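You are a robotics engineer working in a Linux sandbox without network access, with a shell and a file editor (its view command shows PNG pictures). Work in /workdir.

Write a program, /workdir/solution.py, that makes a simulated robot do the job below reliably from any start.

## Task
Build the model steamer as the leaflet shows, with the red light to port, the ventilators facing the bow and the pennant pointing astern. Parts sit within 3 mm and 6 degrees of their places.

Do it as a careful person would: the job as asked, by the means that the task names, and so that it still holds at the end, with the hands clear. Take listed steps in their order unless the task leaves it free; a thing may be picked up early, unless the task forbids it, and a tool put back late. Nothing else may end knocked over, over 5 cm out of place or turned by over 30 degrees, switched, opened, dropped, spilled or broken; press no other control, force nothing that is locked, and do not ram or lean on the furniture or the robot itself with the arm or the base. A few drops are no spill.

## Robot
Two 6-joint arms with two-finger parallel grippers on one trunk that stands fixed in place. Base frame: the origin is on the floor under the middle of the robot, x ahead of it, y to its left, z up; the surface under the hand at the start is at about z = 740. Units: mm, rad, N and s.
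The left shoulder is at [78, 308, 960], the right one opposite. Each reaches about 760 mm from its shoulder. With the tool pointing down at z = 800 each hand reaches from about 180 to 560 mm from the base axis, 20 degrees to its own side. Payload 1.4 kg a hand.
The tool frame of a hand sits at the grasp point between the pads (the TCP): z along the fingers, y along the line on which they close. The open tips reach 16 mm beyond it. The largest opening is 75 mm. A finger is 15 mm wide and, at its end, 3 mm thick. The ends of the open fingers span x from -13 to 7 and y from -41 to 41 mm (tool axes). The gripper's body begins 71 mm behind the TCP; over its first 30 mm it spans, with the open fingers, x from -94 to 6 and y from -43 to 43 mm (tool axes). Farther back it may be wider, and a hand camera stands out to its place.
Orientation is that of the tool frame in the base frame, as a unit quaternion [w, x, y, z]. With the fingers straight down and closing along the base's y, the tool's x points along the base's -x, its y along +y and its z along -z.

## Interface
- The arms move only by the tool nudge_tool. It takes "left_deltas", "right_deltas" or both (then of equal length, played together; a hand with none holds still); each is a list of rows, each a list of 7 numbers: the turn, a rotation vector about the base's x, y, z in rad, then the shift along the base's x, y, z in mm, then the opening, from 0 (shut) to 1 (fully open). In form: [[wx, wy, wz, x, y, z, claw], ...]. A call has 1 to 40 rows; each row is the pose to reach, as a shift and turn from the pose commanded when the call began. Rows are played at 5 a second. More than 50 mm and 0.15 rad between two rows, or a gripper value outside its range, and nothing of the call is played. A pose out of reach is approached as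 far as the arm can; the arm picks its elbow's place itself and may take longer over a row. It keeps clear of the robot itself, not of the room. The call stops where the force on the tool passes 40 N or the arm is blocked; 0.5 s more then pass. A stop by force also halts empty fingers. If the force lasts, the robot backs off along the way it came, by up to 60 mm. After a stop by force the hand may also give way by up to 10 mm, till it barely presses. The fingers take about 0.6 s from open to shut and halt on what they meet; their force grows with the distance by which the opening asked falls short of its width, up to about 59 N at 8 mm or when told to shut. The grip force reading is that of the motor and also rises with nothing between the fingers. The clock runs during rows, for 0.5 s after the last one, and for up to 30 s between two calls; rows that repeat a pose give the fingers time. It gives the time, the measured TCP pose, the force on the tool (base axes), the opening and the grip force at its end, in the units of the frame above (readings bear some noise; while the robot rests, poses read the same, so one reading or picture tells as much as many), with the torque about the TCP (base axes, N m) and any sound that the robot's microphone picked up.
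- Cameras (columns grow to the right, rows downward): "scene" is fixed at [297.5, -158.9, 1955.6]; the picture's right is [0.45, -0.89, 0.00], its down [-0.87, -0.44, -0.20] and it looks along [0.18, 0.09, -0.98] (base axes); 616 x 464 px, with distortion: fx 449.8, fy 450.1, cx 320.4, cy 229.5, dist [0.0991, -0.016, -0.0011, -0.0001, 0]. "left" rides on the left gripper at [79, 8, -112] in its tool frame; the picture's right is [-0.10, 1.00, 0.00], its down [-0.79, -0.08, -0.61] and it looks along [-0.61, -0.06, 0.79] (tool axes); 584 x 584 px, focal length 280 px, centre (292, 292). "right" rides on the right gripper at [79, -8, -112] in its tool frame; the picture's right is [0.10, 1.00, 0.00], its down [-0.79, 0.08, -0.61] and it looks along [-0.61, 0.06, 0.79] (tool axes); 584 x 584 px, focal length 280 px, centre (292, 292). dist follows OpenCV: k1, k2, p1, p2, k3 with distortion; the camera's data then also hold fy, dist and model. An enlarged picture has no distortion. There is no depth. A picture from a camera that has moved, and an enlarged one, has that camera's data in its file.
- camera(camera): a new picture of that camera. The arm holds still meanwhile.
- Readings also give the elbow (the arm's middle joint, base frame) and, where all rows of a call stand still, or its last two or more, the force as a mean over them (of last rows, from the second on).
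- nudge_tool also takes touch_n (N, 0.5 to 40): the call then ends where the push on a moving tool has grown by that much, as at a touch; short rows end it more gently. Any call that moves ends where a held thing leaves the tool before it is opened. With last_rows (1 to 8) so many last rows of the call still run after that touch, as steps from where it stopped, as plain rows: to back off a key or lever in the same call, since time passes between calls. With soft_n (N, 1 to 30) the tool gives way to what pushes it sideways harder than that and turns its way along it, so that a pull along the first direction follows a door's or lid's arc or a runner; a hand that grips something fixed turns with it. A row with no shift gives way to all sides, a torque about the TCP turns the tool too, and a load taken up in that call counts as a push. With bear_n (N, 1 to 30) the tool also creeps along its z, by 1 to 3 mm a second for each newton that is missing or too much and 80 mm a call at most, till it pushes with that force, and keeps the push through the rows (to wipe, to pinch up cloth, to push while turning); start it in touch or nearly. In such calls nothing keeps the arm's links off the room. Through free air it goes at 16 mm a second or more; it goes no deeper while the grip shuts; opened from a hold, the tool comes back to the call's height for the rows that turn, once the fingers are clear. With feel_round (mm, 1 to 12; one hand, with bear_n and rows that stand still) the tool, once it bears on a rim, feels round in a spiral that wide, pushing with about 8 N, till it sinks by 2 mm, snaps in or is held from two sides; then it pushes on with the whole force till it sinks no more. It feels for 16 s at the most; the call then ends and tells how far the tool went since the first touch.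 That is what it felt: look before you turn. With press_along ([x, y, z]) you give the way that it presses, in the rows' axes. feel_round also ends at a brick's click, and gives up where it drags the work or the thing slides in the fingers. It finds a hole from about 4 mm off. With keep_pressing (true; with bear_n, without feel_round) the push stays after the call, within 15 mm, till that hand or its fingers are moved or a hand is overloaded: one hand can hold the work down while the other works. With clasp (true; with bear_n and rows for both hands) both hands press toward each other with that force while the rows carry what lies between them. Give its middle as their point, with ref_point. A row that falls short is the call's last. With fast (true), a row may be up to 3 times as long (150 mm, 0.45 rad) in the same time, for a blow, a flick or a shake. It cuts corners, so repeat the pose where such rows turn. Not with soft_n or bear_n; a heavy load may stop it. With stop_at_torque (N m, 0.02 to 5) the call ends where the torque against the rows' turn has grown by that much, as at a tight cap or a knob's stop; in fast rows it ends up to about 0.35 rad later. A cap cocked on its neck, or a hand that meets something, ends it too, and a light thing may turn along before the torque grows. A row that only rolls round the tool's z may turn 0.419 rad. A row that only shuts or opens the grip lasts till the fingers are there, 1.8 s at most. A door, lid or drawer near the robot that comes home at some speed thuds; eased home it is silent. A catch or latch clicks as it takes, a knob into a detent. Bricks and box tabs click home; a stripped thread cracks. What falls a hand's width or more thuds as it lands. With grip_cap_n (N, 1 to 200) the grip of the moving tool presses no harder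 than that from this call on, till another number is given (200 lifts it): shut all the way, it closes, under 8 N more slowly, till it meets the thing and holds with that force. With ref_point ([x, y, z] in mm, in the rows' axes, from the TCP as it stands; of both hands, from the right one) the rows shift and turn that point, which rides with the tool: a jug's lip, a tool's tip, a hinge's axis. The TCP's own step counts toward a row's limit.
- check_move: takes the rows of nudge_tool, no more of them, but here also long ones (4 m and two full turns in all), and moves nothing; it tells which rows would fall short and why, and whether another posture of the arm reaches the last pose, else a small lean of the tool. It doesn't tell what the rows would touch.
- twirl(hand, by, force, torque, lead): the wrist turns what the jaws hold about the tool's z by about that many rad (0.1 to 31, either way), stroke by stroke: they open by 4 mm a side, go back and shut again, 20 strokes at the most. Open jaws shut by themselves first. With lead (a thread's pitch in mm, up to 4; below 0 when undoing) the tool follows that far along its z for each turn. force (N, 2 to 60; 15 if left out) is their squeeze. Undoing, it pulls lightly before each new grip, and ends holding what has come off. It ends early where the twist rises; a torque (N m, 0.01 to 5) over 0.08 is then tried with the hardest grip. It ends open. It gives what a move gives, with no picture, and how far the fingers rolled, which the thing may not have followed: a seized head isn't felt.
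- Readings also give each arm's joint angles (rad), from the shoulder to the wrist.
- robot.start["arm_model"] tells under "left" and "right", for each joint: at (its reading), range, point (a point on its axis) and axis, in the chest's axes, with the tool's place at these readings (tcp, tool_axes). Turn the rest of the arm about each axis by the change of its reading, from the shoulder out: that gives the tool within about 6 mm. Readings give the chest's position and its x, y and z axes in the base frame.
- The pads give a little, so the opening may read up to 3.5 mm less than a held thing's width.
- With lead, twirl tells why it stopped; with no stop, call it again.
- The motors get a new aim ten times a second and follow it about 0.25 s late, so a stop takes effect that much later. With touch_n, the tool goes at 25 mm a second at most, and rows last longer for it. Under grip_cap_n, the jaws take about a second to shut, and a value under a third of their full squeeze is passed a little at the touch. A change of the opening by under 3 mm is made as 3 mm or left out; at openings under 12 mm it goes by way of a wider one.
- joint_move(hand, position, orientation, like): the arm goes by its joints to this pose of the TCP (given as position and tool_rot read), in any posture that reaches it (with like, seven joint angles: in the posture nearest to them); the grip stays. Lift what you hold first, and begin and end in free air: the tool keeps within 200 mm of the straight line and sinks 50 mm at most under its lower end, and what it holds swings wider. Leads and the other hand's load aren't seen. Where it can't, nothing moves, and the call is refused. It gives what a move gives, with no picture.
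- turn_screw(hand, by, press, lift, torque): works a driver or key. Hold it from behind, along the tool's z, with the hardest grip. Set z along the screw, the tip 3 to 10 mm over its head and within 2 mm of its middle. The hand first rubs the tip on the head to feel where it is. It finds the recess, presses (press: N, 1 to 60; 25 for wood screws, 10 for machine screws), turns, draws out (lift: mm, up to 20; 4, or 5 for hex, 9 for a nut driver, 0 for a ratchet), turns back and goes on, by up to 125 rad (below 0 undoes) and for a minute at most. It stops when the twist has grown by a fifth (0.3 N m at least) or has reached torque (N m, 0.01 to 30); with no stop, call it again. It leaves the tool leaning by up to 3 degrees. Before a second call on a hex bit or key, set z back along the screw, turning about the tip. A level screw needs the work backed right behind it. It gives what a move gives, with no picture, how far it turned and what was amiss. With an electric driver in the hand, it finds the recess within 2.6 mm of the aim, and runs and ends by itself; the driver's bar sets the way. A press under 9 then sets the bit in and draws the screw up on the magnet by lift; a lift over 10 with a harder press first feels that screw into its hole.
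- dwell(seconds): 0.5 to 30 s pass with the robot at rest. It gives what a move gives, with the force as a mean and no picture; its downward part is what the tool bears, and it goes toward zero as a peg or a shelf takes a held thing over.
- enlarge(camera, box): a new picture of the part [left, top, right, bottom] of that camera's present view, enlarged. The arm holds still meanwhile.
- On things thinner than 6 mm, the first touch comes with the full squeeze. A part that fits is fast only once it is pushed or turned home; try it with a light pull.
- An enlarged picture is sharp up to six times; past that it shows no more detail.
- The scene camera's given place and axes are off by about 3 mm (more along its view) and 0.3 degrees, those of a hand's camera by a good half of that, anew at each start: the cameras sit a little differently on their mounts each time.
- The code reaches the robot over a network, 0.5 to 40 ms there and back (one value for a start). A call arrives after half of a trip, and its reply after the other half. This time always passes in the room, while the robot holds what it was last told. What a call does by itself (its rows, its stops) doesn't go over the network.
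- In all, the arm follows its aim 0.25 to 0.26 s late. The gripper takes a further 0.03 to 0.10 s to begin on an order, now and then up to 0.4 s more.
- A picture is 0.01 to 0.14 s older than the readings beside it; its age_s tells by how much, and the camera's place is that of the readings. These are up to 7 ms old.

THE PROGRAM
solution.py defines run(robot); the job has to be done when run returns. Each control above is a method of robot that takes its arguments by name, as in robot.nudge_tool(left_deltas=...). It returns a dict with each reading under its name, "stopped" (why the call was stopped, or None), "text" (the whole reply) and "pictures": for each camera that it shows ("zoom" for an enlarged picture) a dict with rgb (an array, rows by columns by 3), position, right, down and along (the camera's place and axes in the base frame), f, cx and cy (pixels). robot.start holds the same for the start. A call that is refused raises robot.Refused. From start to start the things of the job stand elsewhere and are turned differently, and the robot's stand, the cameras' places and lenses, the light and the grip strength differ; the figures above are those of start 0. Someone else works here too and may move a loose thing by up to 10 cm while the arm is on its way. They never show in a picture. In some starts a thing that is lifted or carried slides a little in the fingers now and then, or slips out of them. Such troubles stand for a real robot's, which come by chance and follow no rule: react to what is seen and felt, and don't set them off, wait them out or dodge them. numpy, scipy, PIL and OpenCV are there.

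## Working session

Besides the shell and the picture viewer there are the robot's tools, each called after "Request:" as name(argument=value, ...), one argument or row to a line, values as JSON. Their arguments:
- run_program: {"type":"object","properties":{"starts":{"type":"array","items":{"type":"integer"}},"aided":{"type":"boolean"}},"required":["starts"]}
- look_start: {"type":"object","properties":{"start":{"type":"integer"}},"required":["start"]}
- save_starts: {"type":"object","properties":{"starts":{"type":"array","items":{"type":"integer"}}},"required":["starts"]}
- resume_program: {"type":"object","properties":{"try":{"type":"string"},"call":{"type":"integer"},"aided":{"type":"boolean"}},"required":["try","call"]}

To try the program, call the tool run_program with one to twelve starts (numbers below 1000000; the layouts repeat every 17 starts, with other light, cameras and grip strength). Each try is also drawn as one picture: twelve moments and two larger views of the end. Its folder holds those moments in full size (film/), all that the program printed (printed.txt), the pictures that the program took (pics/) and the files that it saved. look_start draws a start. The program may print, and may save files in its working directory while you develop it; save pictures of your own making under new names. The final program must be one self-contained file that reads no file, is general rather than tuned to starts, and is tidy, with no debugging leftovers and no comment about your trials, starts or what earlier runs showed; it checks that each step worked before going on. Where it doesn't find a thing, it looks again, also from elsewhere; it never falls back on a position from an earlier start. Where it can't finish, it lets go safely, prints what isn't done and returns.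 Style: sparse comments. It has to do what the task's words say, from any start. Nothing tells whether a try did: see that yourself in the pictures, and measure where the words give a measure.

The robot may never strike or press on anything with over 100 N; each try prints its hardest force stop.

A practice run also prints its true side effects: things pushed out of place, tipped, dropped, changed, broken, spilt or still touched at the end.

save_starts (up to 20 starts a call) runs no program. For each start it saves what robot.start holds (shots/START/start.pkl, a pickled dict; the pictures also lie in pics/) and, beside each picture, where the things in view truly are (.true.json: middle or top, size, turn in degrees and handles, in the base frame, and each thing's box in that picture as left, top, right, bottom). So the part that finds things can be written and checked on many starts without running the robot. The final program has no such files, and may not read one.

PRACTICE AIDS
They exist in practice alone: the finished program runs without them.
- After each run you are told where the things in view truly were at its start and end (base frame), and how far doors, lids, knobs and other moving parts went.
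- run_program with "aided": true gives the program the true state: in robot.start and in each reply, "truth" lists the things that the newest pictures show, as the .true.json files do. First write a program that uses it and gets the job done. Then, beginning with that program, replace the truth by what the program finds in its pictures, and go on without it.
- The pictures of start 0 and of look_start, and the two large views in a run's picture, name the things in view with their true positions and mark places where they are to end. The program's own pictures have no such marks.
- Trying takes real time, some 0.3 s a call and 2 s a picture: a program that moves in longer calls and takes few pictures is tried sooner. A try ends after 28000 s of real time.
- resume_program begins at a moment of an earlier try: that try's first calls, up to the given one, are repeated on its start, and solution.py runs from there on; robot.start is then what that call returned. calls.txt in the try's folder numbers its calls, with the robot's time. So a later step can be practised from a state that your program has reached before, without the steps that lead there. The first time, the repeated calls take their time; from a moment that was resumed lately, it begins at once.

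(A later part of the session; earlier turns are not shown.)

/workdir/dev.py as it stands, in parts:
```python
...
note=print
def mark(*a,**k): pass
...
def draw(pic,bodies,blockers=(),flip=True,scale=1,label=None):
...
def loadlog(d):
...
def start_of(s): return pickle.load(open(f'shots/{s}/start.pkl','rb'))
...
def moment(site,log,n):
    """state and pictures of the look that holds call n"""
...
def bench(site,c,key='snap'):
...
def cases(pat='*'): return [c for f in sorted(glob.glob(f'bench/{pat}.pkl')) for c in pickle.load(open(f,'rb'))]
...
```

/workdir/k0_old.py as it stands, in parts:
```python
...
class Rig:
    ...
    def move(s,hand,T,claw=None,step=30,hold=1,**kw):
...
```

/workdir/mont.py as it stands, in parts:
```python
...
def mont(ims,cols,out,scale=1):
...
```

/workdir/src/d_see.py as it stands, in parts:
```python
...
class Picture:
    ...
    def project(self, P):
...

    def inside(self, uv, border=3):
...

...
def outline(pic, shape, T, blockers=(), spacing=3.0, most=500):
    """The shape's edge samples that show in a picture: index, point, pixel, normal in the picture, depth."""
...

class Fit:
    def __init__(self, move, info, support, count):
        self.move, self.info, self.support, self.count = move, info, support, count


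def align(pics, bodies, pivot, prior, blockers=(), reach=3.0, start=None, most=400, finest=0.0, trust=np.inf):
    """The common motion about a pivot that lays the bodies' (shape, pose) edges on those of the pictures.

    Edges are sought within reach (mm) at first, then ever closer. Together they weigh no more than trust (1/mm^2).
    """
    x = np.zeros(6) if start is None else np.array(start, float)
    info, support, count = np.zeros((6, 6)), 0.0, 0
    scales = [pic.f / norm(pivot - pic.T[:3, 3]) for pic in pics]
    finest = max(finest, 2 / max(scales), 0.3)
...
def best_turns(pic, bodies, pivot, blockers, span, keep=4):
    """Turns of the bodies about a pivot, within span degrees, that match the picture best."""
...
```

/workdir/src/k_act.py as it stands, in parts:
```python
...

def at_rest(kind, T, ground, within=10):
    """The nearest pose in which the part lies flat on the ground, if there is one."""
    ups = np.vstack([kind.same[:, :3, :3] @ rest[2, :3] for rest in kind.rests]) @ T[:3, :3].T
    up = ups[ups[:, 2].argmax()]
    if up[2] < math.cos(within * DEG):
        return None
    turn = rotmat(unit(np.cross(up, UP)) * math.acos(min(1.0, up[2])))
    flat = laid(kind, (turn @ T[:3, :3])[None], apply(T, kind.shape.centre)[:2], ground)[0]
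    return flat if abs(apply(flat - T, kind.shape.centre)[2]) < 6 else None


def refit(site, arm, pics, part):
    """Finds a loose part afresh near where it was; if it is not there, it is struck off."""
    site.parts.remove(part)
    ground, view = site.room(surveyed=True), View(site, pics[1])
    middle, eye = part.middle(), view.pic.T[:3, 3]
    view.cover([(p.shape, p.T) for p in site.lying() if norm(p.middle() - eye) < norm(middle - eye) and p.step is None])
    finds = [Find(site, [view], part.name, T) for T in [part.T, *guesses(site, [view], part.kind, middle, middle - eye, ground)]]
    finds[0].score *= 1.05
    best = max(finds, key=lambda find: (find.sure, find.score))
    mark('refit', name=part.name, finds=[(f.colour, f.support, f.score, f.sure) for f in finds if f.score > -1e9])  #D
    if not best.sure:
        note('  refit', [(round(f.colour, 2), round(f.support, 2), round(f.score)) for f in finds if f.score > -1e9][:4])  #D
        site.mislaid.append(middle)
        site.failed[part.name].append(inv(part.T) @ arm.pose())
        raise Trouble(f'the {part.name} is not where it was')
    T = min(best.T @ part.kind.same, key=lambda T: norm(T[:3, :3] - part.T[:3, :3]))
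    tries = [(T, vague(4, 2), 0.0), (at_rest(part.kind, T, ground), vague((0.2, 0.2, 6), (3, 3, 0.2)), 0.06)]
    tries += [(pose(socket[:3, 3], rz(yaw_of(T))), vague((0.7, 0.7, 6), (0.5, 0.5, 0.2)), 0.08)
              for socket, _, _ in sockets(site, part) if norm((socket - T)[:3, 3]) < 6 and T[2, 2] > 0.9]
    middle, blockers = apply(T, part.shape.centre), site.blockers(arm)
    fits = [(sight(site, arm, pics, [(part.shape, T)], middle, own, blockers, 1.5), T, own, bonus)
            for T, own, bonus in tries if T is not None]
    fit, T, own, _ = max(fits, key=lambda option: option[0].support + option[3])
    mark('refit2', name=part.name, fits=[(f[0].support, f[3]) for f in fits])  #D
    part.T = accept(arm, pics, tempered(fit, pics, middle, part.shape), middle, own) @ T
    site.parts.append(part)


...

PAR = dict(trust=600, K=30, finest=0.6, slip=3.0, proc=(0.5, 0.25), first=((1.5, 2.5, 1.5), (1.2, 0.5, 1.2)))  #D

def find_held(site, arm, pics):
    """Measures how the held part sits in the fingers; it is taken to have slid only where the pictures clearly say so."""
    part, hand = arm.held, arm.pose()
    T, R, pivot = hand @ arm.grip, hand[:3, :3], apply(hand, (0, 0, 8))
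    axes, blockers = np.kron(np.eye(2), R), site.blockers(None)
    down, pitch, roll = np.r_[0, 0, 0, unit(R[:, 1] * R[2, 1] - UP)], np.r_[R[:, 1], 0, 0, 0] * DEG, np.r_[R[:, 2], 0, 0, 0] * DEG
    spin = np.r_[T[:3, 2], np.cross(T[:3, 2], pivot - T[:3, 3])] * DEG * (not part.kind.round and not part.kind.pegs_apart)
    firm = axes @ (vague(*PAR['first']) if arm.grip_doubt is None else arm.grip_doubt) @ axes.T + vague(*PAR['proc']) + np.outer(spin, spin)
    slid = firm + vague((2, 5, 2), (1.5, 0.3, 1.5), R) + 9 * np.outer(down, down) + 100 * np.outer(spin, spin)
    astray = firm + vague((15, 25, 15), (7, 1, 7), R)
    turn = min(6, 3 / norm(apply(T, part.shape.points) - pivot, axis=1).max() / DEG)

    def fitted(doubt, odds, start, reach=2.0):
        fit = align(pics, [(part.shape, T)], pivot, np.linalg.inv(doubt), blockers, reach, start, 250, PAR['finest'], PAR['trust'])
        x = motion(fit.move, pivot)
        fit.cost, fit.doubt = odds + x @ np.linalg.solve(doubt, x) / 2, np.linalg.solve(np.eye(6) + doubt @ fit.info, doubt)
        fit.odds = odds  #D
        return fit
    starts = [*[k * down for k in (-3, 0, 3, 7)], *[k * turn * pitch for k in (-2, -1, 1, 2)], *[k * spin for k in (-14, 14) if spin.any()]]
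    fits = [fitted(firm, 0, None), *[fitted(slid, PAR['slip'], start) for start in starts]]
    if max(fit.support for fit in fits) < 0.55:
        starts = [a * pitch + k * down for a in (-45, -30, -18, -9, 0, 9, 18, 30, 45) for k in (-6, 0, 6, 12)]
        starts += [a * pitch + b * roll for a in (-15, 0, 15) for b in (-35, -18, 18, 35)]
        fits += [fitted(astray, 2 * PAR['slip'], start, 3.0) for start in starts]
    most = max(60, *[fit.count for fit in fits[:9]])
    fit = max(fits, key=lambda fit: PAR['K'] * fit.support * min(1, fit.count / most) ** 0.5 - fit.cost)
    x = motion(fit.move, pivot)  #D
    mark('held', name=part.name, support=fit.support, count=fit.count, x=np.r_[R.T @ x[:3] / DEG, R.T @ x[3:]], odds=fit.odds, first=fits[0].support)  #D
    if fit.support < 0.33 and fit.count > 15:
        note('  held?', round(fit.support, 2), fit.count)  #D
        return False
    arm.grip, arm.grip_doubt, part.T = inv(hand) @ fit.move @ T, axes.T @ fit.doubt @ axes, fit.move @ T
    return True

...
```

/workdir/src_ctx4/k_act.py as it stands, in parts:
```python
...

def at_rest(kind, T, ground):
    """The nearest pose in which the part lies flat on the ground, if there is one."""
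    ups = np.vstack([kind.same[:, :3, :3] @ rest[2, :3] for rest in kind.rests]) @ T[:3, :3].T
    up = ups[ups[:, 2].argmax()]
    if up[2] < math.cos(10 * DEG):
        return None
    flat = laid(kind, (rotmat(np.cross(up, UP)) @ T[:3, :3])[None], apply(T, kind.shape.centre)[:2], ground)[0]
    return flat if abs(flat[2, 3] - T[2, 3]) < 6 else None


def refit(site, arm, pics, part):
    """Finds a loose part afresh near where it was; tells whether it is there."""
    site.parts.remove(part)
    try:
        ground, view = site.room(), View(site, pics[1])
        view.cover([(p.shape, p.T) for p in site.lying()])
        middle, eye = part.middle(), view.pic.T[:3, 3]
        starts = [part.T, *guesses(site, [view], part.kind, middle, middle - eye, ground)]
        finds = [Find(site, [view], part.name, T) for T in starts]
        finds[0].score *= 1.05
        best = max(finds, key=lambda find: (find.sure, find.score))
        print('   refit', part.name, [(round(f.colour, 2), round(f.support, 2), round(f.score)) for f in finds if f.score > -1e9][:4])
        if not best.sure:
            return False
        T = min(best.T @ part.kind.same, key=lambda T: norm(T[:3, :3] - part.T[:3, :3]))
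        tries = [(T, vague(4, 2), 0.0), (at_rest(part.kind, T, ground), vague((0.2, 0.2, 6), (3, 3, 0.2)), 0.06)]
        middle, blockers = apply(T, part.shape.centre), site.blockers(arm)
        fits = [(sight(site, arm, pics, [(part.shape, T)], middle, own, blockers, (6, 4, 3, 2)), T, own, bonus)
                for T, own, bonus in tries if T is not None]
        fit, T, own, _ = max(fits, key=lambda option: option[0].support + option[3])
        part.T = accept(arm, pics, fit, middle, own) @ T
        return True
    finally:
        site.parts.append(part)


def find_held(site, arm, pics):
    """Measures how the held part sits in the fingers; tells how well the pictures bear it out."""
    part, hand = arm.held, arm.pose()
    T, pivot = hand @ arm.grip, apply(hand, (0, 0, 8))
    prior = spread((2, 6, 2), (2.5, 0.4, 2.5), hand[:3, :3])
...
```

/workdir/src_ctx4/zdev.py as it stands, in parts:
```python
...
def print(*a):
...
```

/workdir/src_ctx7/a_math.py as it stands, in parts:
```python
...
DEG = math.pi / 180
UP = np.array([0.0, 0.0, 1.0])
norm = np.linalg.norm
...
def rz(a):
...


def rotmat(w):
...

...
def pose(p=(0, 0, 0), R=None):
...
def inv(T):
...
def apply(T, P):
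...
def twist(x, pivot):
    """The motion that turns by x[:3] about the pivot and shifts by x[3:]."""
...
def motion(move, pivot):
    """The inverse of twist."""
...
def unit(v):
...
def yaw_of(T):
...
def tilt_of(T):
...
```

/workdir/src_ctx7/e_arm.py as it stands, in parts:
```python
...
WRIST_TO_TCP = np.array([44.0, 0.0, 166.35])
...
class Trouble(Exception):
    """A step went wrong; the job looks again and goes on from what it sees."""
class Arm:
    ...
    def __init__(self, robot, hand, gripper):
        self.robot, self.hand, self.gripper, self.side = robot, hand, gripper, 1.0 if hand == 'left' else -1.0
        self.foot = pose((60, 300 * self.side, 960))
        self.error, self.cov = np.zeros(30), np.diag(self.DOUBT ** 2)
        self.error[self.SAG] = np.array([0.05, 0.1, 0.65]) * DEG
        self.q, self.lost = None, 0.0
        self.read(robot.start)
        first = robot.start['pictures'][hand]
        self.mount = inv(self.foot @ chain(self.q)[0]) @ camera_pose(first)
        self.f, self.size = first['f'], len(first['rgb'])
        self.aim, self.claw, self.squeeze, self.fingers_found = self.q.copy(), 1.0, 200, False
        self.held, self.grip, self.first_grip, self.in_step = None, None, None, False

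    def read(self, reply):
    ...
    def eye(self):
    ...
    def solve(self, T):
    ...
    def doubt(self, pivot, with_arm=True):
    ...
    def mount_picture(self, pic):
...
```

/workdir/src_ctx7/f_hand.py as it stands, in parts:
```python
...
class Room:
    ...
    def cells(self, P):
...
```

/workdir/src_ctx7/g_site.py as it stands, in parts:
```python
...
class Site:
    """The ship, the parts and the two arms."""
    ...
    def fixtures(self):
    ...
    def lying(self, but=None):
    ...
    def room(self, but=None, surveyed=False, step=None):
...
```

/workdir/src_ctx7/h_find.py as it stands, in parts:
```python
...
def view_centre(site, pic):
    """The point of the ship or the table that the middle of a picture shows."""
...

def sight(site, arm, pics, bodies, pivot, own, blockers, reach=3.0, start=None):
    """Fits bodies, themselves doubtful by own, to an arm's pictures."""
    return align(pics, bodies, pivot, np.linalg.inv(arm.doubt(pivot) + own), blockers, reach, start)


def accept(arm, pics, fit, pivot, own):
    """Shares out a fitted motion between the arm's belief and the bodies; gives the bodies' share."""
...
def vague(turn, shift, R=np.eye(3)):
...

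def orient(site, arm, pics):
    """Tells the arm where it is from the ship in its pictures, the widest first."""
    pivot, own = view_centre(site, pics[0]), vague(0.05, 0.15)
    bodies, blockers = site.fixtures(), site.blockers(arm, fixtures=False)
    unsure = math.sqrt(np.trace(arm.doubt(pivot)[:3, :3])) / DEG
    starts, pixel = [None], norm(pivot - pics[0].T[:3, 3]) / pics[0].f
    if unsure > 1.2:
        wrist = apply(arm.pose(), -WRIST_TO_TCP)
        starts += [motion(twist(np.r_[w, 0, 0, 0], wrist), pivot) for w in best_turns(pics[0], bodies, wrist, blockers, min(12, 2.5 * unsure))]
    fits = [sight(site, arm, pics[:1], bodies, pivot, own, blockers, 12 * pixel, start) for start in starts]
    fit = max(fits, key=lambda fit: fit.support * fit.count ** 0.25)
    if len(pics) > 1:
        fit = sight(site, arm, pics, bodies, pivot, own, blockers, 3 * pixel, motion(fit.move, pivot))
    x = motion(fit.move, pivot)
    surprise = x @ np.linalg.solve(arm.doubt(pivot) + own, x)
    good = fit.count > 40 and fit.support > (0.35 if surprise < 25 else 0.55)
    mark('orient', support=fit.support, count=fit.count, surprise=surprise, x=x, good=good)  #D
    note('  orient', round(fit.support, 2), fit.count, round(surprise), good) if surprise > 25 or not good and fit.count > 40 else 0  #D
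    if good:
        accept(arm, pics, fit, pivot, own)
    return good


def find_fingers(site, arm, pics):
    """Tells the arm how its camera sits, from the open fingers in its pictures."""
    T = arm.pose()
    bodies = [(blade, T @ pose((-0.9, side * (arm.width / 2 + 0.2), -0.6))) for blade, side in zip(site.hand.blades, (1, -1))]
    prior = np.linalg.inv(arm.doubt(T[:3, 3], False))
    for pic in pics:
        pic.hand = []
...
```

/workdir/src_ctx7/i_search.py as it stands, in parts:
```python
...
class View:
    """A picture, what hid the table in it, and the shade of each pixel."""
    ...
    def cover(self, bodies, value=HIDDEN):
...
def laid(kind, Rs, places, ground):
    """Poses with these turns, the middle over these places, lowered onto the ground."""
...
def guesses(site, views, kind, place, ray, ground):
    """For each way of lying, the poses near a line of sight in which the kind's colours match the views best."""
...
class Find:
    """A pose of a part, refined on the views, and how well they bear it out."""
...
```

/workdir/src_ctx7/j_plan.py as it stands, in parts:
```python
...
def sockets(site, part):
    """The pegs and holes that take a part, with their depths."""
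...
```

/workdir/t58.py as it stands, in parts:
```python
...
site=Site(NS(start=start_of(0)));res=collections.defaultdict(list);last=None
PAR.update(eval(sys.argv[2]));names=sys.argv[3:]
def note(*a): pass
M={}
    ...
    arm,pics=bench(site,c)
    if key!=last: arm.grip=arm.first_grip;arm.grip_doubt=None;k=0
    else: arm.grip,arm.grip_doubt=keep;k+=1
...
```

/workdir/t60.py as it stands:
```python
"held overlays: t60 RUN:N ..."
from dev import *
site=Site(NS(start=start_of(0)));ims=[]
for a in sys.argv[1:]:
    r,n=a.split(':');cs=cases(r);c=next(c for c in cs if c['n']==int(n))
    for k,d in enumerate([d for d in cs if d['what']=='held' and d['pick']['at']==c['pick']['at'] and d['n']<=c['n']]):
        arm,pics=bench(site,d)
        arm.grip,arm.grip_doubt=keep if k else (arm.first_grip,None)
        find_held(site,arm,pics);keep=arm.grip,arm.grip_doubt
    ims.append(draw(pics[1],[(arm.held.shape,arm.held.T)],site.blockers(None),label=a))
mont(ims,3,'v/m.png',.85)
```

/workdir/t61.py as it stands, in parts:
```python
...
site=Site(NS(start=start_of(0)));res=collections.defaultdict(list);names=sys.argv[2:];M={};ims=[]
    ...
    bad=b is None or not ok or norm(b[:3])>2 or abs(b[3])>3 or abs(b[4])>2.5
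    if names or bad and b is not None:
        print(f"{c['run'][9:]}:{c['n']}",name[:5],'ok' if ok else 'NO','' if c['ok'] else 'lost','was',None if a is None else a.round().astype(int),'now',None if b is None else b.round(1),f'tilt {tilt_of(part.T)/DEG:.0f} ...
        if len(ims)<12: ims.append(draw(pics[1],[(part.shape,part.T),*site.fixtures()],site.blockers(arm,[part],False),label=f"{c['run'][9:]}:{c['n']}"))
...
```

View /workdir/v/m.png

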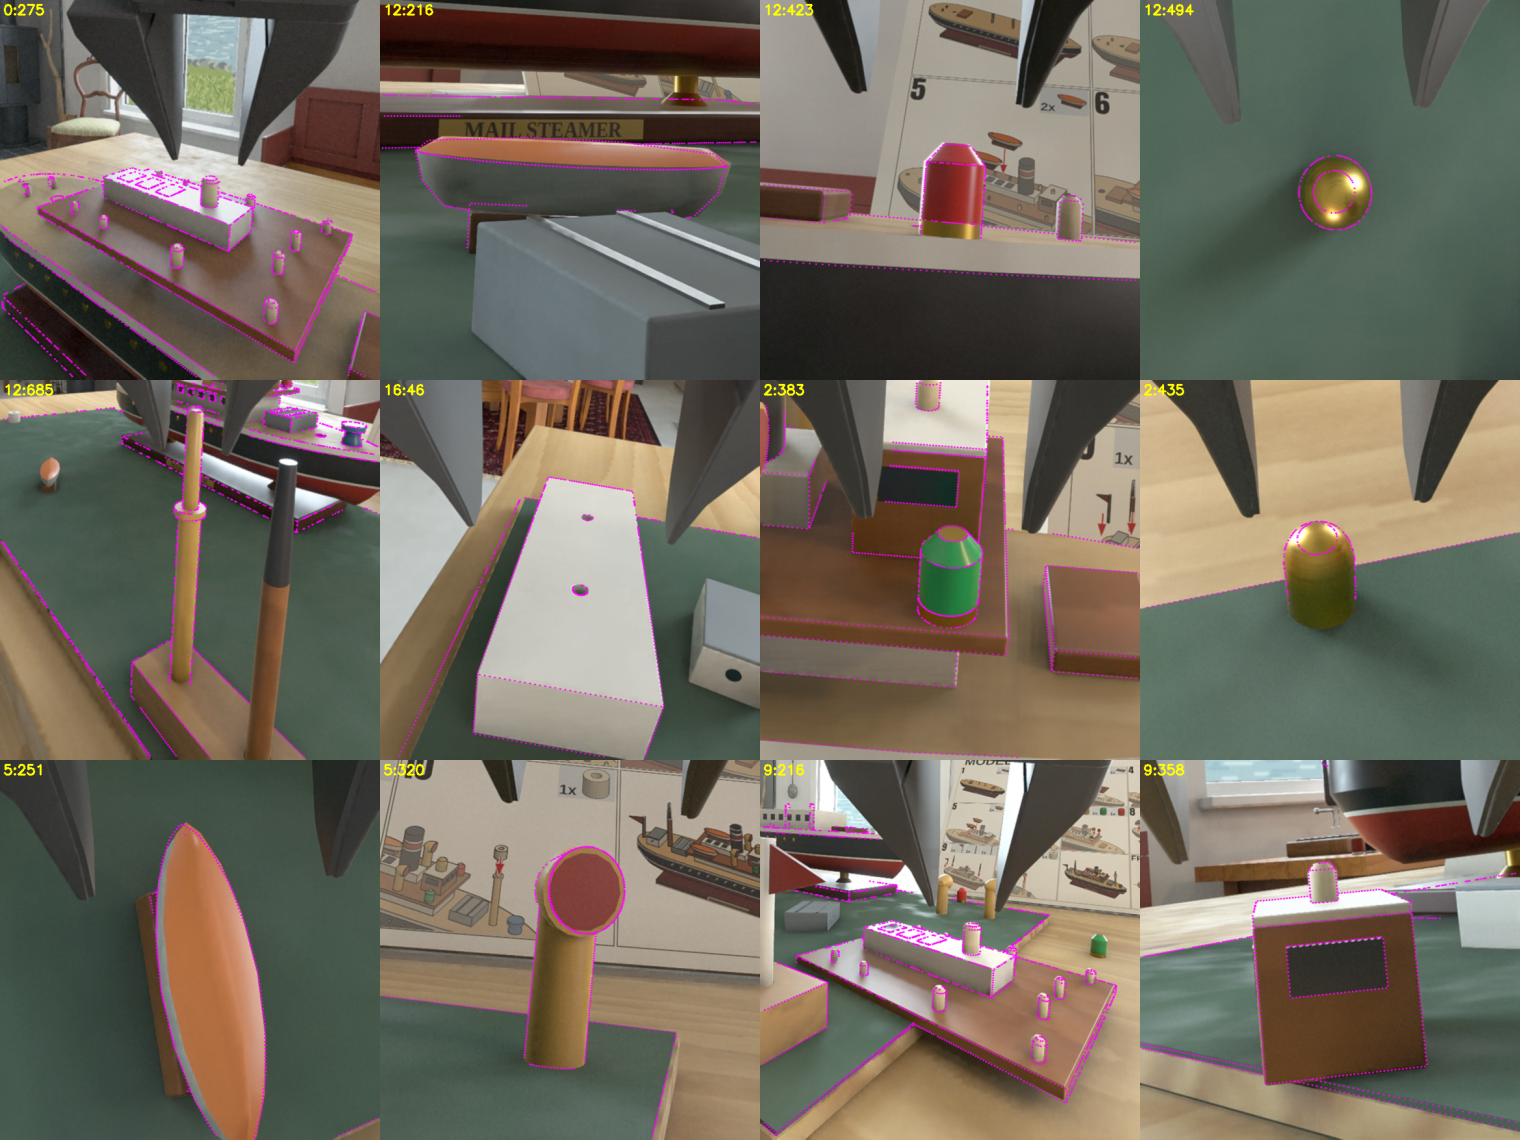

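```bash
cd /workdir; export OMP_NUM_THREADS=1 OPENBLAS_NUM_THREADS=1; cat > t62.py <<'E'
from dev import *
for run in sys.argv[1:]:
    log=pickle.load(open(f'runs/{run}/log.pkl','rb'));ms=[e for e in log if e.get('tag')=='orient']
    s=np.array([(m['support'],m['surprise'],m['good'],m['count']) for m in ms])
    print(run,len(s),'sup',np.percentile(s[:,0],[2,10,50,90]),'surp',np.percentile(s[:,1],[50,75,90,98]).round(),'bad',int((s[:,2]==0).sum()),'first',[(round(m['support'],2),round(m['surprise'])) for m in ms[:8]])
E
python3 t62.py 017_start{0,2,5,9,12,16}
```

```text
017_start0 149 sup [0.26 0.55 0.71 0.86] surp [ 7. 12. 27. 53.] bad 9 first [(0.78, 5), (0.72, 3), (0.76, 5), (0.71, 1), (0.49, 1), (0.54, 29), (0.67, 53), (0.36, 33)]
017_start2 131 sup [0.5  0.58 0.66 0.86] surp [ 4.  8. 14. 24.] bad 1 first [(0.76, 1), (0.78, 4), (0.71, 3), (0.68, 3), (0.57, 1), (0.77, 8), (0.73, 20), (0.66, 15)]
017_start5 69 sup [0.59 0.63 0.68 0.83] surp [ 3.  7. 12. 16.] bad 0 first [(0.8, 1), (0.84, 1), (0.78, 5), (0.68, 3), (0.66, 3), (0.77, 7), (0.73, 16), (0.69, 9)]
017_start9 91 sup [0.52 0.65 0.71 0.85] surp [ 3.  5.  7. 12.] bad 0 first [(0.74, 5), (0.77, 4), (0.77, 7), (0.67, 7), (0.8, 2), (0.77, 1), (0.77, 4), (0.71, 3)]
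017_start12 154 sup [0.53 0.58 0.64 0.78] surp [ 4.  7. 12. 24.] bad 0 first [(0.78, 3), (0.82, 2), (0.76, 4), (0.69, 6), (0.72, 4), (0.78, 3), (0.7, 5), (0.67, 6)]
017_start16 162 sup [0.55 0.58 0.66 0.8 ] surp [ 4.  6. 12. 26.] bad 0 first [(0.67, 2), (0.77, 11), (0.78, 7), (0.71, 5), (0.65, 1), (0.85, 5), (0.83, 13), (0.61, 23)]
```

```bash
cd /workdir; export OMP_NUM_THREADS=1 OPENBLAS_NUM_THREADS=1; cat > t63.py <<'E'
from dev import *
run=sys.argv[1];log=loadlog('runs/'+run);site=Site(NS(start=start_of(int(run.split('start')[1])%17)))
ns=[e['n'] for e in log if e['call']=='camera' and e['kw']['camera']=='right'];n=ns[0]
arm,pics=moment(site,log,n);find_fingers(site,arm,[pics[0],pics[3]]);pics=[arm.mount_picture(p) for p in pics[:3]]
pivot, own = view_centre(site, pics[0]), vague(0.05, 0.15)
bodies, blockers = site.fixtures(), site.blockers(arm, fixtures=False)
unsure = math.sqrt(np.trace(arm.doubt(pivot)[:3, :3])) / DEG;print(unsure)
pixel=norm(pivot - pics[0].T[:3, 3]) / pics[0].f;wrist = apply(arm.pose(), -WRIST_TO_TCP);ims=[]
for w in [np.zeros(3)]+best_turns(pics[0], bodies, wrist, blockers, min(12, 2.5 * unsure),8):
    f=sight(site,arm,pics[:1],bodies,pivot,own,blockers,12*pixel,motion(twist(np.r_[w,0,0,0],wrist),pivot))
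    g=sight(site,arm,pics,bodies,pivot,own,blockers,3*pixel,motion(f.move,pivot));x=motion(g.move,pivot)
    h=sight(site,arm,pics,bodies,pivot,own,blockers,8*pixel,x)
    print((w/DEG).round(1),round(f.support,2),f.count,round(g.support,2),round(h.support,2),(x[:3]/DEG).round(1),x[3:].round())
    ims.append((g.support,draw(pics[0],[(s,g.move@T) for s,T in bodies],[(site.belly,g.move@site.ship,0)])))
mont([max(ims,key=lambda i:i[0])[1]],1,'v/m.png',1.5)
E
python3 t63.py 017_start0
```

```text
fingers right 0.82 [ 1.14  0.37 -1.72]
6.191668302760004
[0. 0. 0.] 0.2 260 0.12 0.13 [ 1.  -0.3  0.8] [ 3. -4. -2.]
[0.  3.4 0. ] 0.42 247 0.34 0.39 [0.3 1.4 1.1] [-20.  -9. -15.]
[12.   6.9  1.7] 0.31 269 0.23 0.23 [10.7  4.5  1.3] [-48.  88.   9.]
[-3.4  3.4  0. ] 0.42 255 0.34 0.53 [-2.3  3.3  0.1] [-23. -15.  -6.]
[-1.7  3.4  3.4] 0.52 261 0.49 0.52 [-0.8  3.   1.8] [-22. -11.  -8.]
[10.3  3.4  8.6] 0.17 271 0.12 0.13 [9.2 1.4 7.1] [-33.  81.   9.]
[5.1 3.4 5.1] 0.31 249 0.28 0.25 [3.  2.2 4.2] [-26.  48.  -8.]
[ 0.   3.4 -3.4] 0.34 250 0.26 0.35 [0.2 0.8 0.2] [-21.  -9. -12.]
[6.9 3.4 8.6] 0.21 257 0.22 0.24 [8.4 1.1 8.1] [-30.  42.  -3.]
```

View /workdir/v/m.png

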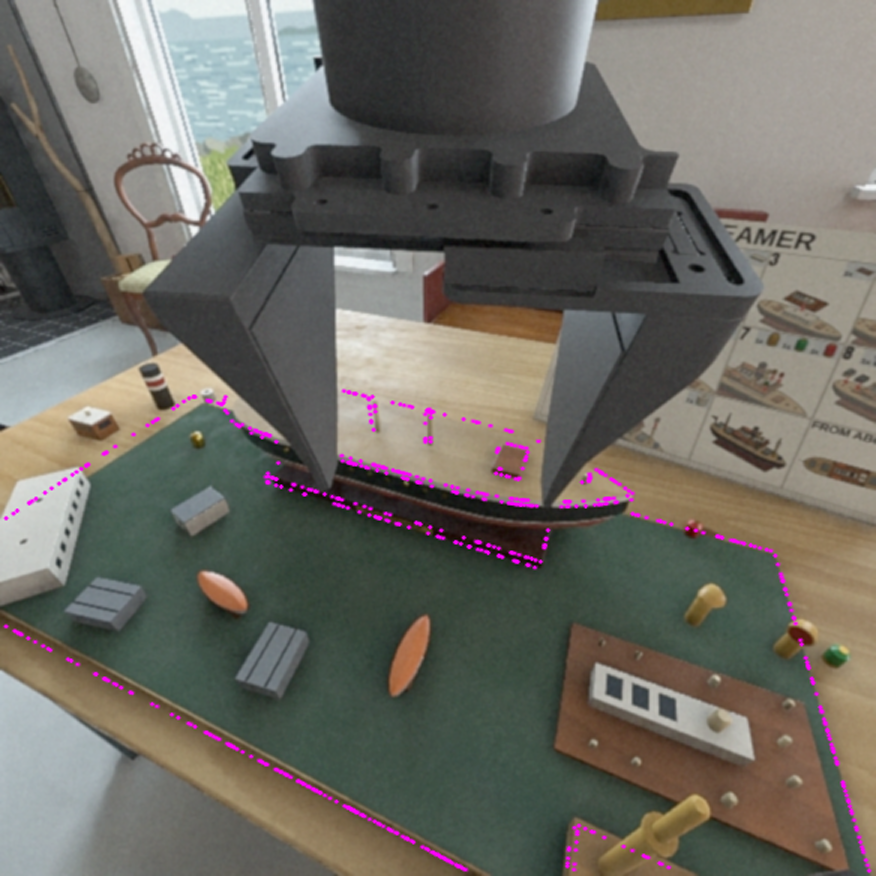

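```bash
cd /workdir; export OMP_NUM_THREADS=1 OPENBLAS_NUM_THREADS=1; python3 - <<'E'
p='src/h_find.py';s=open(p).read()
a=s.index('def orient');b=s.index('def find_fingers')
s=s[:a]+'''def hunt(site, arm, pic, bodies, pivot, own, blockers):
    """Fits bodies to a picture from many beginnings."""
    doubt, wrist, rng = arm.doubt(pivot), apply(arm.pose(), -WRIST_TO_TCP), np.random.default_rng(0)

    def best_of(starts, *others):
        fits = [sight(site, arm, [pic], bodies, pivot, own, blockers, 14 * norm(pivot - pic.T[:3, 3]) / pic.f, x) for x in starts]
        return max([*fits, *others], key=lambda fit: fit.support * fit.count ** 0.25)
    turns = best_turns(pic, bodies, wrist, blockers, min(12, 2.5 * math.sqrt(np.trace(doubt[:3, :3])) / DEG))
    fit = best_of([None, *[motion(twist(np.r_[w, 0, 0, 0], wrist), pivot) for w in turns]])
    for tries in range(10):
        if fit.support < 0.62 or not tries:
            scatter = np.linalg.solve(np.eye(6) + doubt @ fit.info / 1500, doubt)
            fit = best_of(rng.multivariate_normal(motion(fit.move, pivot), (scatter + scatter.T) / 2, 4), fit)
    return fit


def orient(site, arm, pics):
    """Tells the arm where it is from the ship in its pictures, the widest first."""
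    pivot, own = view_centre(site, pics[0]), vague(0.05, 0.15)
    bodies, blockers = site.fixtures(), site.blockers(arm, fixtures=False)
    pixel = norm(pivot - pics[0].T[:3, 3]) / pics[0].f

    def fitted(lost):
        fit = (hunt(site, arm, pics[0], bodies, pivot, own, blockers) if lost
               else sight(site, arm, pics[:1], bodies, pivot, own, blockers, 12 * pixel))
        fit = sight(site, arm, pics, bodies, pivot, own, blockers, 3 * pixel, motion(fit.move, pivot))
        x = motion(fit.move, pivot)
        return fit, x @ np.linalg.solve(arm.doubt(pivot) + own, x)
    fit, surprise = fitted(np.trace(arm.doubt(pivot)[:3, :3]) > (1.2 * DEG) ** 2)
    if fit.count > 40 and (fit.support < 0.52 or surprise > 40):
        kept = arm.cov
        arm.cov = kept + np.diag(np.r_[arm.DOUBT[:15] ** 2 / 6, np.zeros(15)])
        again = fitted(True)
        note('  lost?', round(fit.support, 2), round(surprise), round(again[0].support, 2))  #D
        if again[0].support > max(0.55, fit.support + (0.06 if surprise < 40 else -0.02)):
            fit, surprise = again
        else:
            arm.cov = kept
    good = fit.count > 40 and fit.support > (0.35 if surprise < 25 else 0.55)
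    mark('orient', support=fit.support, count=fit.count, surprise=surprise, good=good)  #D
    note('  orient', round(fit.support, 2), fit.count, round(surprise), good) if surprise > 25 or not good and fit.count > 40 else 0  #D
    if good:
        accept(arm, pics, fit, pivot, own)
    return good


'''+s[b:]
s=s.replace('''def sight(site, arm, pics, bodies, pivot, own, blockers, reach=3.0, start=None):
    """Fits bodies, themselves doubtful by own, to an arm's pictures."""
    return align(pics, bodies, pivot, np.linalg.inv(arm.doubt(pivot) + own), blockers, reach, start)''','''def sight(arm, pics, bodies, pivot, own, blockers, reach=3.0, start=None, trust=3000):
    """Fits bodies, themselves doubtful by own, to an arm's pictures."""
    return align(pics, bodies, pivot, np.linalg.inv(arm.doubt(pivot) + own), blockers, reach, start, trust=trust)''')
s=s.replace('sight(site, arm','sight(arm').replace('hunt(site, arm','hunt(arm')
open(p,'w').write(s)
p='src/k_act.py';s=open(p).read()
s=s.replace('sight(site, arm','sight(arm')
open(p,'w').write(s)
E
cat > t63.py <<'E'
"first fits of each arm in each run"
from dev import *
import dev;M={};dev.mark=lambda t,**k:M.update(k);dev.note=lambda *a:0
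for run in sys.argv[1:]:
    if not os.path.exists(f'runs/{run}/log.pkl'): continue
    log=loadlog('runs/'+run);site=Site(NS(start=start_of(int(run.split('start')[1])%17)));out=[]
    for hand in ('left','right'):
        n=[e['n'] for e in log if e['call']=='camera' and e['kw']['camera']==hand][0]
        arm,pics=moment(site,log,n);find_fingers(site,arm,[pics[0],pics[3]]);pics=[arm.mount_picture(p) for p in pics[:3]]
        t=time.time();orient(site,arm,pics);out.append(f"{M['support']:.2f} {M['surprise']:.0f} {time.time()-t:.1f}s")
    print(run,out)
E
python3 t63.py 017_start{0,2,5,9,12,16} 015_start{0,1,2} 014_start0
```

```text
017_start0 ['0.78 5 0.4s', '0.75 3 0.4s']
017_start2 ['0.77 1 0.4s', '0.76 1 0.4s']
017_start5 ['0.80 1 0.4s', '0.76 4 0.4s']
017_start9 ['0.74 5 0.4s', '0.80 2 0.4s']
017_start12 ['0.78 3 0.4s', '0.72 4 0.4s']
017_start16 ['0.76 2 0.4s', '0.80 2 0.4s']Traceback (most recent call last):
  File "/workdir/t63.py", line 8, in <module>
    n=[e['n'] for e in log if e['call']=='camera' and e['kw']['camera']==hand][0]
      ~~~~~~~~~~~~~~~~~~~~~~~~~~~~~~~~~~~~~~~~~~~~~~~~~~~~~~~~~~~~~~~~~~~~~~~~^^^
IndexError: list index out of range
```

```bash
cd /workdir; export OMP_NUM_THREADS=1 OPENBLAS_NUM_THREADS=1; python3 - <<'E'
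p='src/k_act.py';s=open(p).read()
a=s.index('def at_rest');b=s.index('PAR = dict')
s=s[:a]+'''def at_rest(kind, T, ground):
    """The nearest pose in which the part lies flat on the ground, if there is one."""
    ups = np.vstack([kind.same[:, :3, :3] @ rest[2, :3] for rest in kind.rests]) @ T[:3, :3].T
    up = ups[ups[:, 2].argmax()]
    turn = rotmat(unit(np.cross(up, UP)) * math.acos(min(1.0, up[2])))
    flat = laid(kind, (turn @ T[:3, :3])[None], apply(T, kind.shape.centre)[:2], ground)[0]
    return flat if up[2] > 0.9 and abs(apply(flat - T, kind.shape.centre)[2]) < 8 else None


def stances(site, part, T, ground):
    """Ways in which a part near a pose can really stand: the pose, a pivot, the doubt about that, and how likely it is."""
    middle, flat = apply(T, part.shape.centre), at_rest(part.kind, T, ground)
    propped = np.ptp(ground.levels[2][ground.cells(apply(T, part.kind.rim))]) > 2
    found = [(T, middle, vague(4, 2.5), -0.08 if propped else -0.22)]
    if flat is not None:
        found.append((flat, middle, vague((0.2, 0.2, 6), (2.5, 2.5, 0.2)), 0.0))
    for socket, lead, name in sockets(site, part):
        if norm((socket - T)[:3, 3]) < 9 and T[2, 2] > 0.9:
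            upright, pivot = pose(socket[:3, 3], rz(yaw_of(T))), socket[:3, 3] + UP * lead / 2
            found.append((upright, pivot, vague((1, 1, 6), (0.4, 0.4, 0.3)), 0.03))
            if part.name == 'flagstaff' != name:
                found += [(twist(np.r_[upright[:3, :3] @ rz(a * DEG)[:, 1] * 10 * DEG, 0, 0, 0], pivot) @ upright, pivot,
                           vague((4, 4, 6), (0.5, 0.5, 0.3)), 0.0) for a in range(0, 360, 60)]
    return found


def refit(site, arm, pics, part):
    """Finds a loose part afresh near where it was; if it is not there, it is struck off."""
    site.parts.remove(part)
    ground, view = site.room(surveyed=True), View(site, pics[1])
    middle, eye, blockers = part.middle(), view.pic.T[:3, 3], site.blockers(arm)
    view.cover([(p.shape, p.T) for p in site.lying() if norm(p.middle() - eye) < norm(middle - eye) and p.step is None])
    finds = [Find(site, [view], part.name, T) for T in [part.T, *guesses(site, [view], part.kind, middle, middle - eye, ground)]]
    best = max(finds, key=lambda find: (find.sure, find.score))
    found = min(best.T @ part.kind.same, key=lambda T: norm(T[:3, :3] - part.T[:3, :3]))
    options = [(T, pivot, own, bonus + extra) for near, extra in [(part.T, 0.04)] + [(found, 0.0)] * bool(best.sure)
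               for T, pivot, own, bonus in stances(site, part, near, ground)]
    fits = [sight(arm, pics, [(part.shape, T)], pivot, own, blockers, 2.5, trust=600) for T, pivot, own, _ in options]
    most = max(1, *[fit.count for fit in fits])
    fit, (T, pivot, own, _) = max(zip(fits, options), key=lambda both: both[0].support * (both[0].count / most) ** 0.3 + both[1][3])
    mark('refit', name=part.name, sure=best.sure, fits=[(f.support, f.count, o[3]) for f, o in zip(fits, options)], support=fit.support)  #D
    if fit.support < (0.4 if best.sure else 0.55) or fit.count < 15:
        note('  refit', best.sure, round(fit.support, 2), fit.count)  #D
        site.mislaid.append(middle)
        site.failed[part.name].append(inv(part.T) @ arm.pose())
        raise Trouble(f'the {part.name} is not where it was')
    part.T = accept(arm, pics, fit, pivot, own) @ T
    site.parts.append(part)


'''+s[b:]
open(p,'w').write(s)
s=open('t61.py').read()
s=s.replace("np.round(M.get('refit2',{}).get('fits',[]),2)[...,:1].ravel()","M['refit']['sure'],np.round(M['refit']['fits'],2)[...,:1].ravel()")
s=s.replace("if names or bad and b is not None:","if names or (bad and b is not None and c['run'][9:]!='0') or (b is None and (not ok or M['refit']['support']<.6 or tilt_of(part.T)>.05)):")
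open('t61.py','w').write(s)
E
time python3 t61.py '017*'
```

```text
0:879 flags ok  was None now None tilt 0 True [0.53 0.48 0.53 0.47]
0:890 flags ok  was None now None tilt 5 True [0.18 0.19 0.68 0.41]
0:893 flags ok  was None now None tilt 7 True [0.49 0.39 0.49]
0:896 flags ok  was None now None tilt 13 True [0.43 0.42 0.19]
0:899 flags ok  was None now None tilt 2 True [0.32 0.25 0.54 0.29]
12:247 lifeb ok  was [  7 -10   0 -28   0] now [ 2.   0.6 -0.3 -0.4 -0. ] tilt 0 True [0.13 0.12 0.78 0.77]
12:898 flags ok  was None now None tilt 4 True [0.86 0.7  0.85 0.71]
12:1003 flags NO  was None now None tilt 0 False [0.13 0.1  0.16 0.15 0.13 0.09 0.14 0.1 ]
16:46 saloo ok  was [ 1 -2 -2  0 -1] now [-3.4  0.3 -0.  -0.  -0.1] tilt 0 True [0.17 0.15 0.82 0.81]
2:46 saloo NO  was [ 58 -32  -2  -4   0] now [ 57.7 -32.5  -2.2  -3.9  -0.4] tilt 0 False [0.1  0.09]
2:383 green ok  was [ 2  0 -2  0  0] now [ 2.5 -0.3 -1.6  0.  -0.5] tilt 1 True [0.89 0.24 0.72 0.88 0.35 0.71]
2:747 flags NO  was None now None tilt 0 False [0.15 0.15 0.14 0.24 0.18 0.11 0.11 0.12]
2:754 flags NO  was None now None tilt 70 False [0.27 0.15]
2:761 flags ok lost was None now None tilt 72 False [0.7  0.33]
2:768 flags NO  was None now None tilt 72 False [0.25 0.15]
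5:320 venti ok  was [ 1  0  0 -4 -1] now [ 0.1  0.1  0.1 -5.1 -0. ] tilt 0 True [0.59 0.51 0.65 0.52]
5:323 venti ok  was [-2  0  1 -4 -8] now [-1.7 -0.1  0.1 -5.  -0. ] tilt 0 True [0.67 0.5  0.67 0.5 ]
5:374 venti ok  was [-1  0  0  1  0] now [-1.2 -1.8 -0.  -5.1 -0. ] tilt 0 True [0.55 0.56 0.59 0.58]
9:455 saloo NO  was [ 122 -173    7   84  -11] now [ 122.4 -173.2    6.6   84.2  -10.9] tilt 11 False [0.04 0.05]
all 120 [0.78 0.29 0.37 0.1 ]
real	1m32.017s
user	1m32.270s
sys	0m0.414s
```

```bash
cd /workdir; export OMP_NUM_THREADS=1 OPENBLAS_NUM_THREADS=1; python3 - <<'E'
p='src/h_find.py';s=open(p).read()
s=s.replace('''def sight(arm, pics, bodies, pivot, own, blockers, reach=3.0, start=None, trust=3000):
    """Fits bodies, themselves doubtful by own, to an arm's pictures."""
    return align(pics, bodies, pivot, np.linalg.inv(arm.doubt(pivot) + own), blockers, reach, start, trust=trust)''','''def sight(arm, pics, bodies, pivot, own, blockers, reach=3.0, start=None, **care):
    """Fits bodies, themselves doubtful by own, to an arm's pictures."""
    return align(pics, bodies, pivot, np.linalg.inv(arm.doubt(pivot) + own), blockers, reach, start, **care)''')
open(p,'w').write(s)
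p='src/d_see.py';s=open(p).read()
s=s.replace("finest=0.0, trust=np.inf):","finest=0.0, trust=3000.0):")
s=s.replace('''class Fit:
''','''ONE_PART = dict(most=250, finest=0.6, trust=600.0)


class Fit:
''')
open(p,'w').write(s)
p='src/k_act.py';s=open(p).read()
s=s.replace("2.5, trust=600)","2.5, **ONE_PART)")
s=s.replace("start, 250, PAR['finest'], PAR['trust'])","start, **ONE_PART)")
s=s.replace("PAR['K']","30").replace("2 * PAR['slip']","6").replace("PAR['slip']","3").replace("vague(*PAR['proc'])","vague(0.5, 0.25)")
s=s.replace("(vague(*PAR['first']) if arm.grip_doubt is None else arm.grip_doubt)","arm.grip_doubt")
import re
s=re.sub(r"PAR = dict.*\n\n\n","",s)
open(p,'w').write(s)
p='src/e_arm.py';s=open(p).read()
s=s.replace("self.held, self.grip, self.first_grip, self.in_step = None, None, None, False","self.held, self.grip, self.first_grip, self.grip_doubt, self.in_step = None, None, None, None, False")
open(p,'w').write(s)
for f in ('t58.py','t60.py'):
    s=open(f).read().replace("arm.grip_doubt=None","arm.grip_doubt=vague((1.5,2.5,1.5),(1.2,.5,1.2))").replace("(arm.first_grip,None)","(arm.first_grip,vague((1.5,2.5,1.5),(1.2,.5,1.2)))").replace("PAR.update(eval(sys.argv[2]));","");open(f,'w').write(s)
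E
cat > t64.py <<'E'
"crops of a part from the benchmark pictures"
from dev import *
site=Site(NS(start=start_of(0)));name=sys.argv[1];ims=[];keep=[]
for c in cases('017*'):
    if not c['ok']: continue
    for t in c['truth']:
        if t['name']!=name or t['tilt']>3: continue
        arm,pics=bench(site,c) if c['what']!='held' and name in str(c['marks'].get('refit',{}).get('name',c['pick'] and c['pick']['name'])) else (None,None)
        if not arm: continue
        k=site.kinds[name];R=rz(t['yaw']);T=pose(t['centre']-R@k.shape.centre,R);uv,d=pics[1].project(t['centre'])
        if not pics[1].inside(uv,120): continue
        f=sight(arm,pics[1:],[(k.shape,T)],t['centre'],vague(.7,2),site.blockers(arm,[p for p in site.parts if p.name==name]),3)
        T=f.move@T;keep.append((c,T));uv=pics[1].project(apply(T,(0,0,32)))[0];h=15*pics[1].f/d
        big=cv2.imread(c['files'][1]);s=300/(2*h);M=np.array([[s,0,150-s*uv[0]],[0,s,150-s*uv[1]]]);im=cv2.warpAffine(big,M,(300,300),flags=cv2.INTER_CUBIC)
        for u in outline(pics[1],k.shape,T,spacing=8)[2]: cv2.circle(im,tuple(np.round((M@np.r_[u,1])*16).astype(int)),14,(255,0,255),-1,cv2.LINE_AA,4)
        ims.append(im[::-1,::-1])
pickle.dump(keep,open('/tmp/keep.pkl','wb'));mont(ims[:20],5,'v/m.png');print(len(ims))
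E
python3 t64.py ventilator
```

```text
21
```

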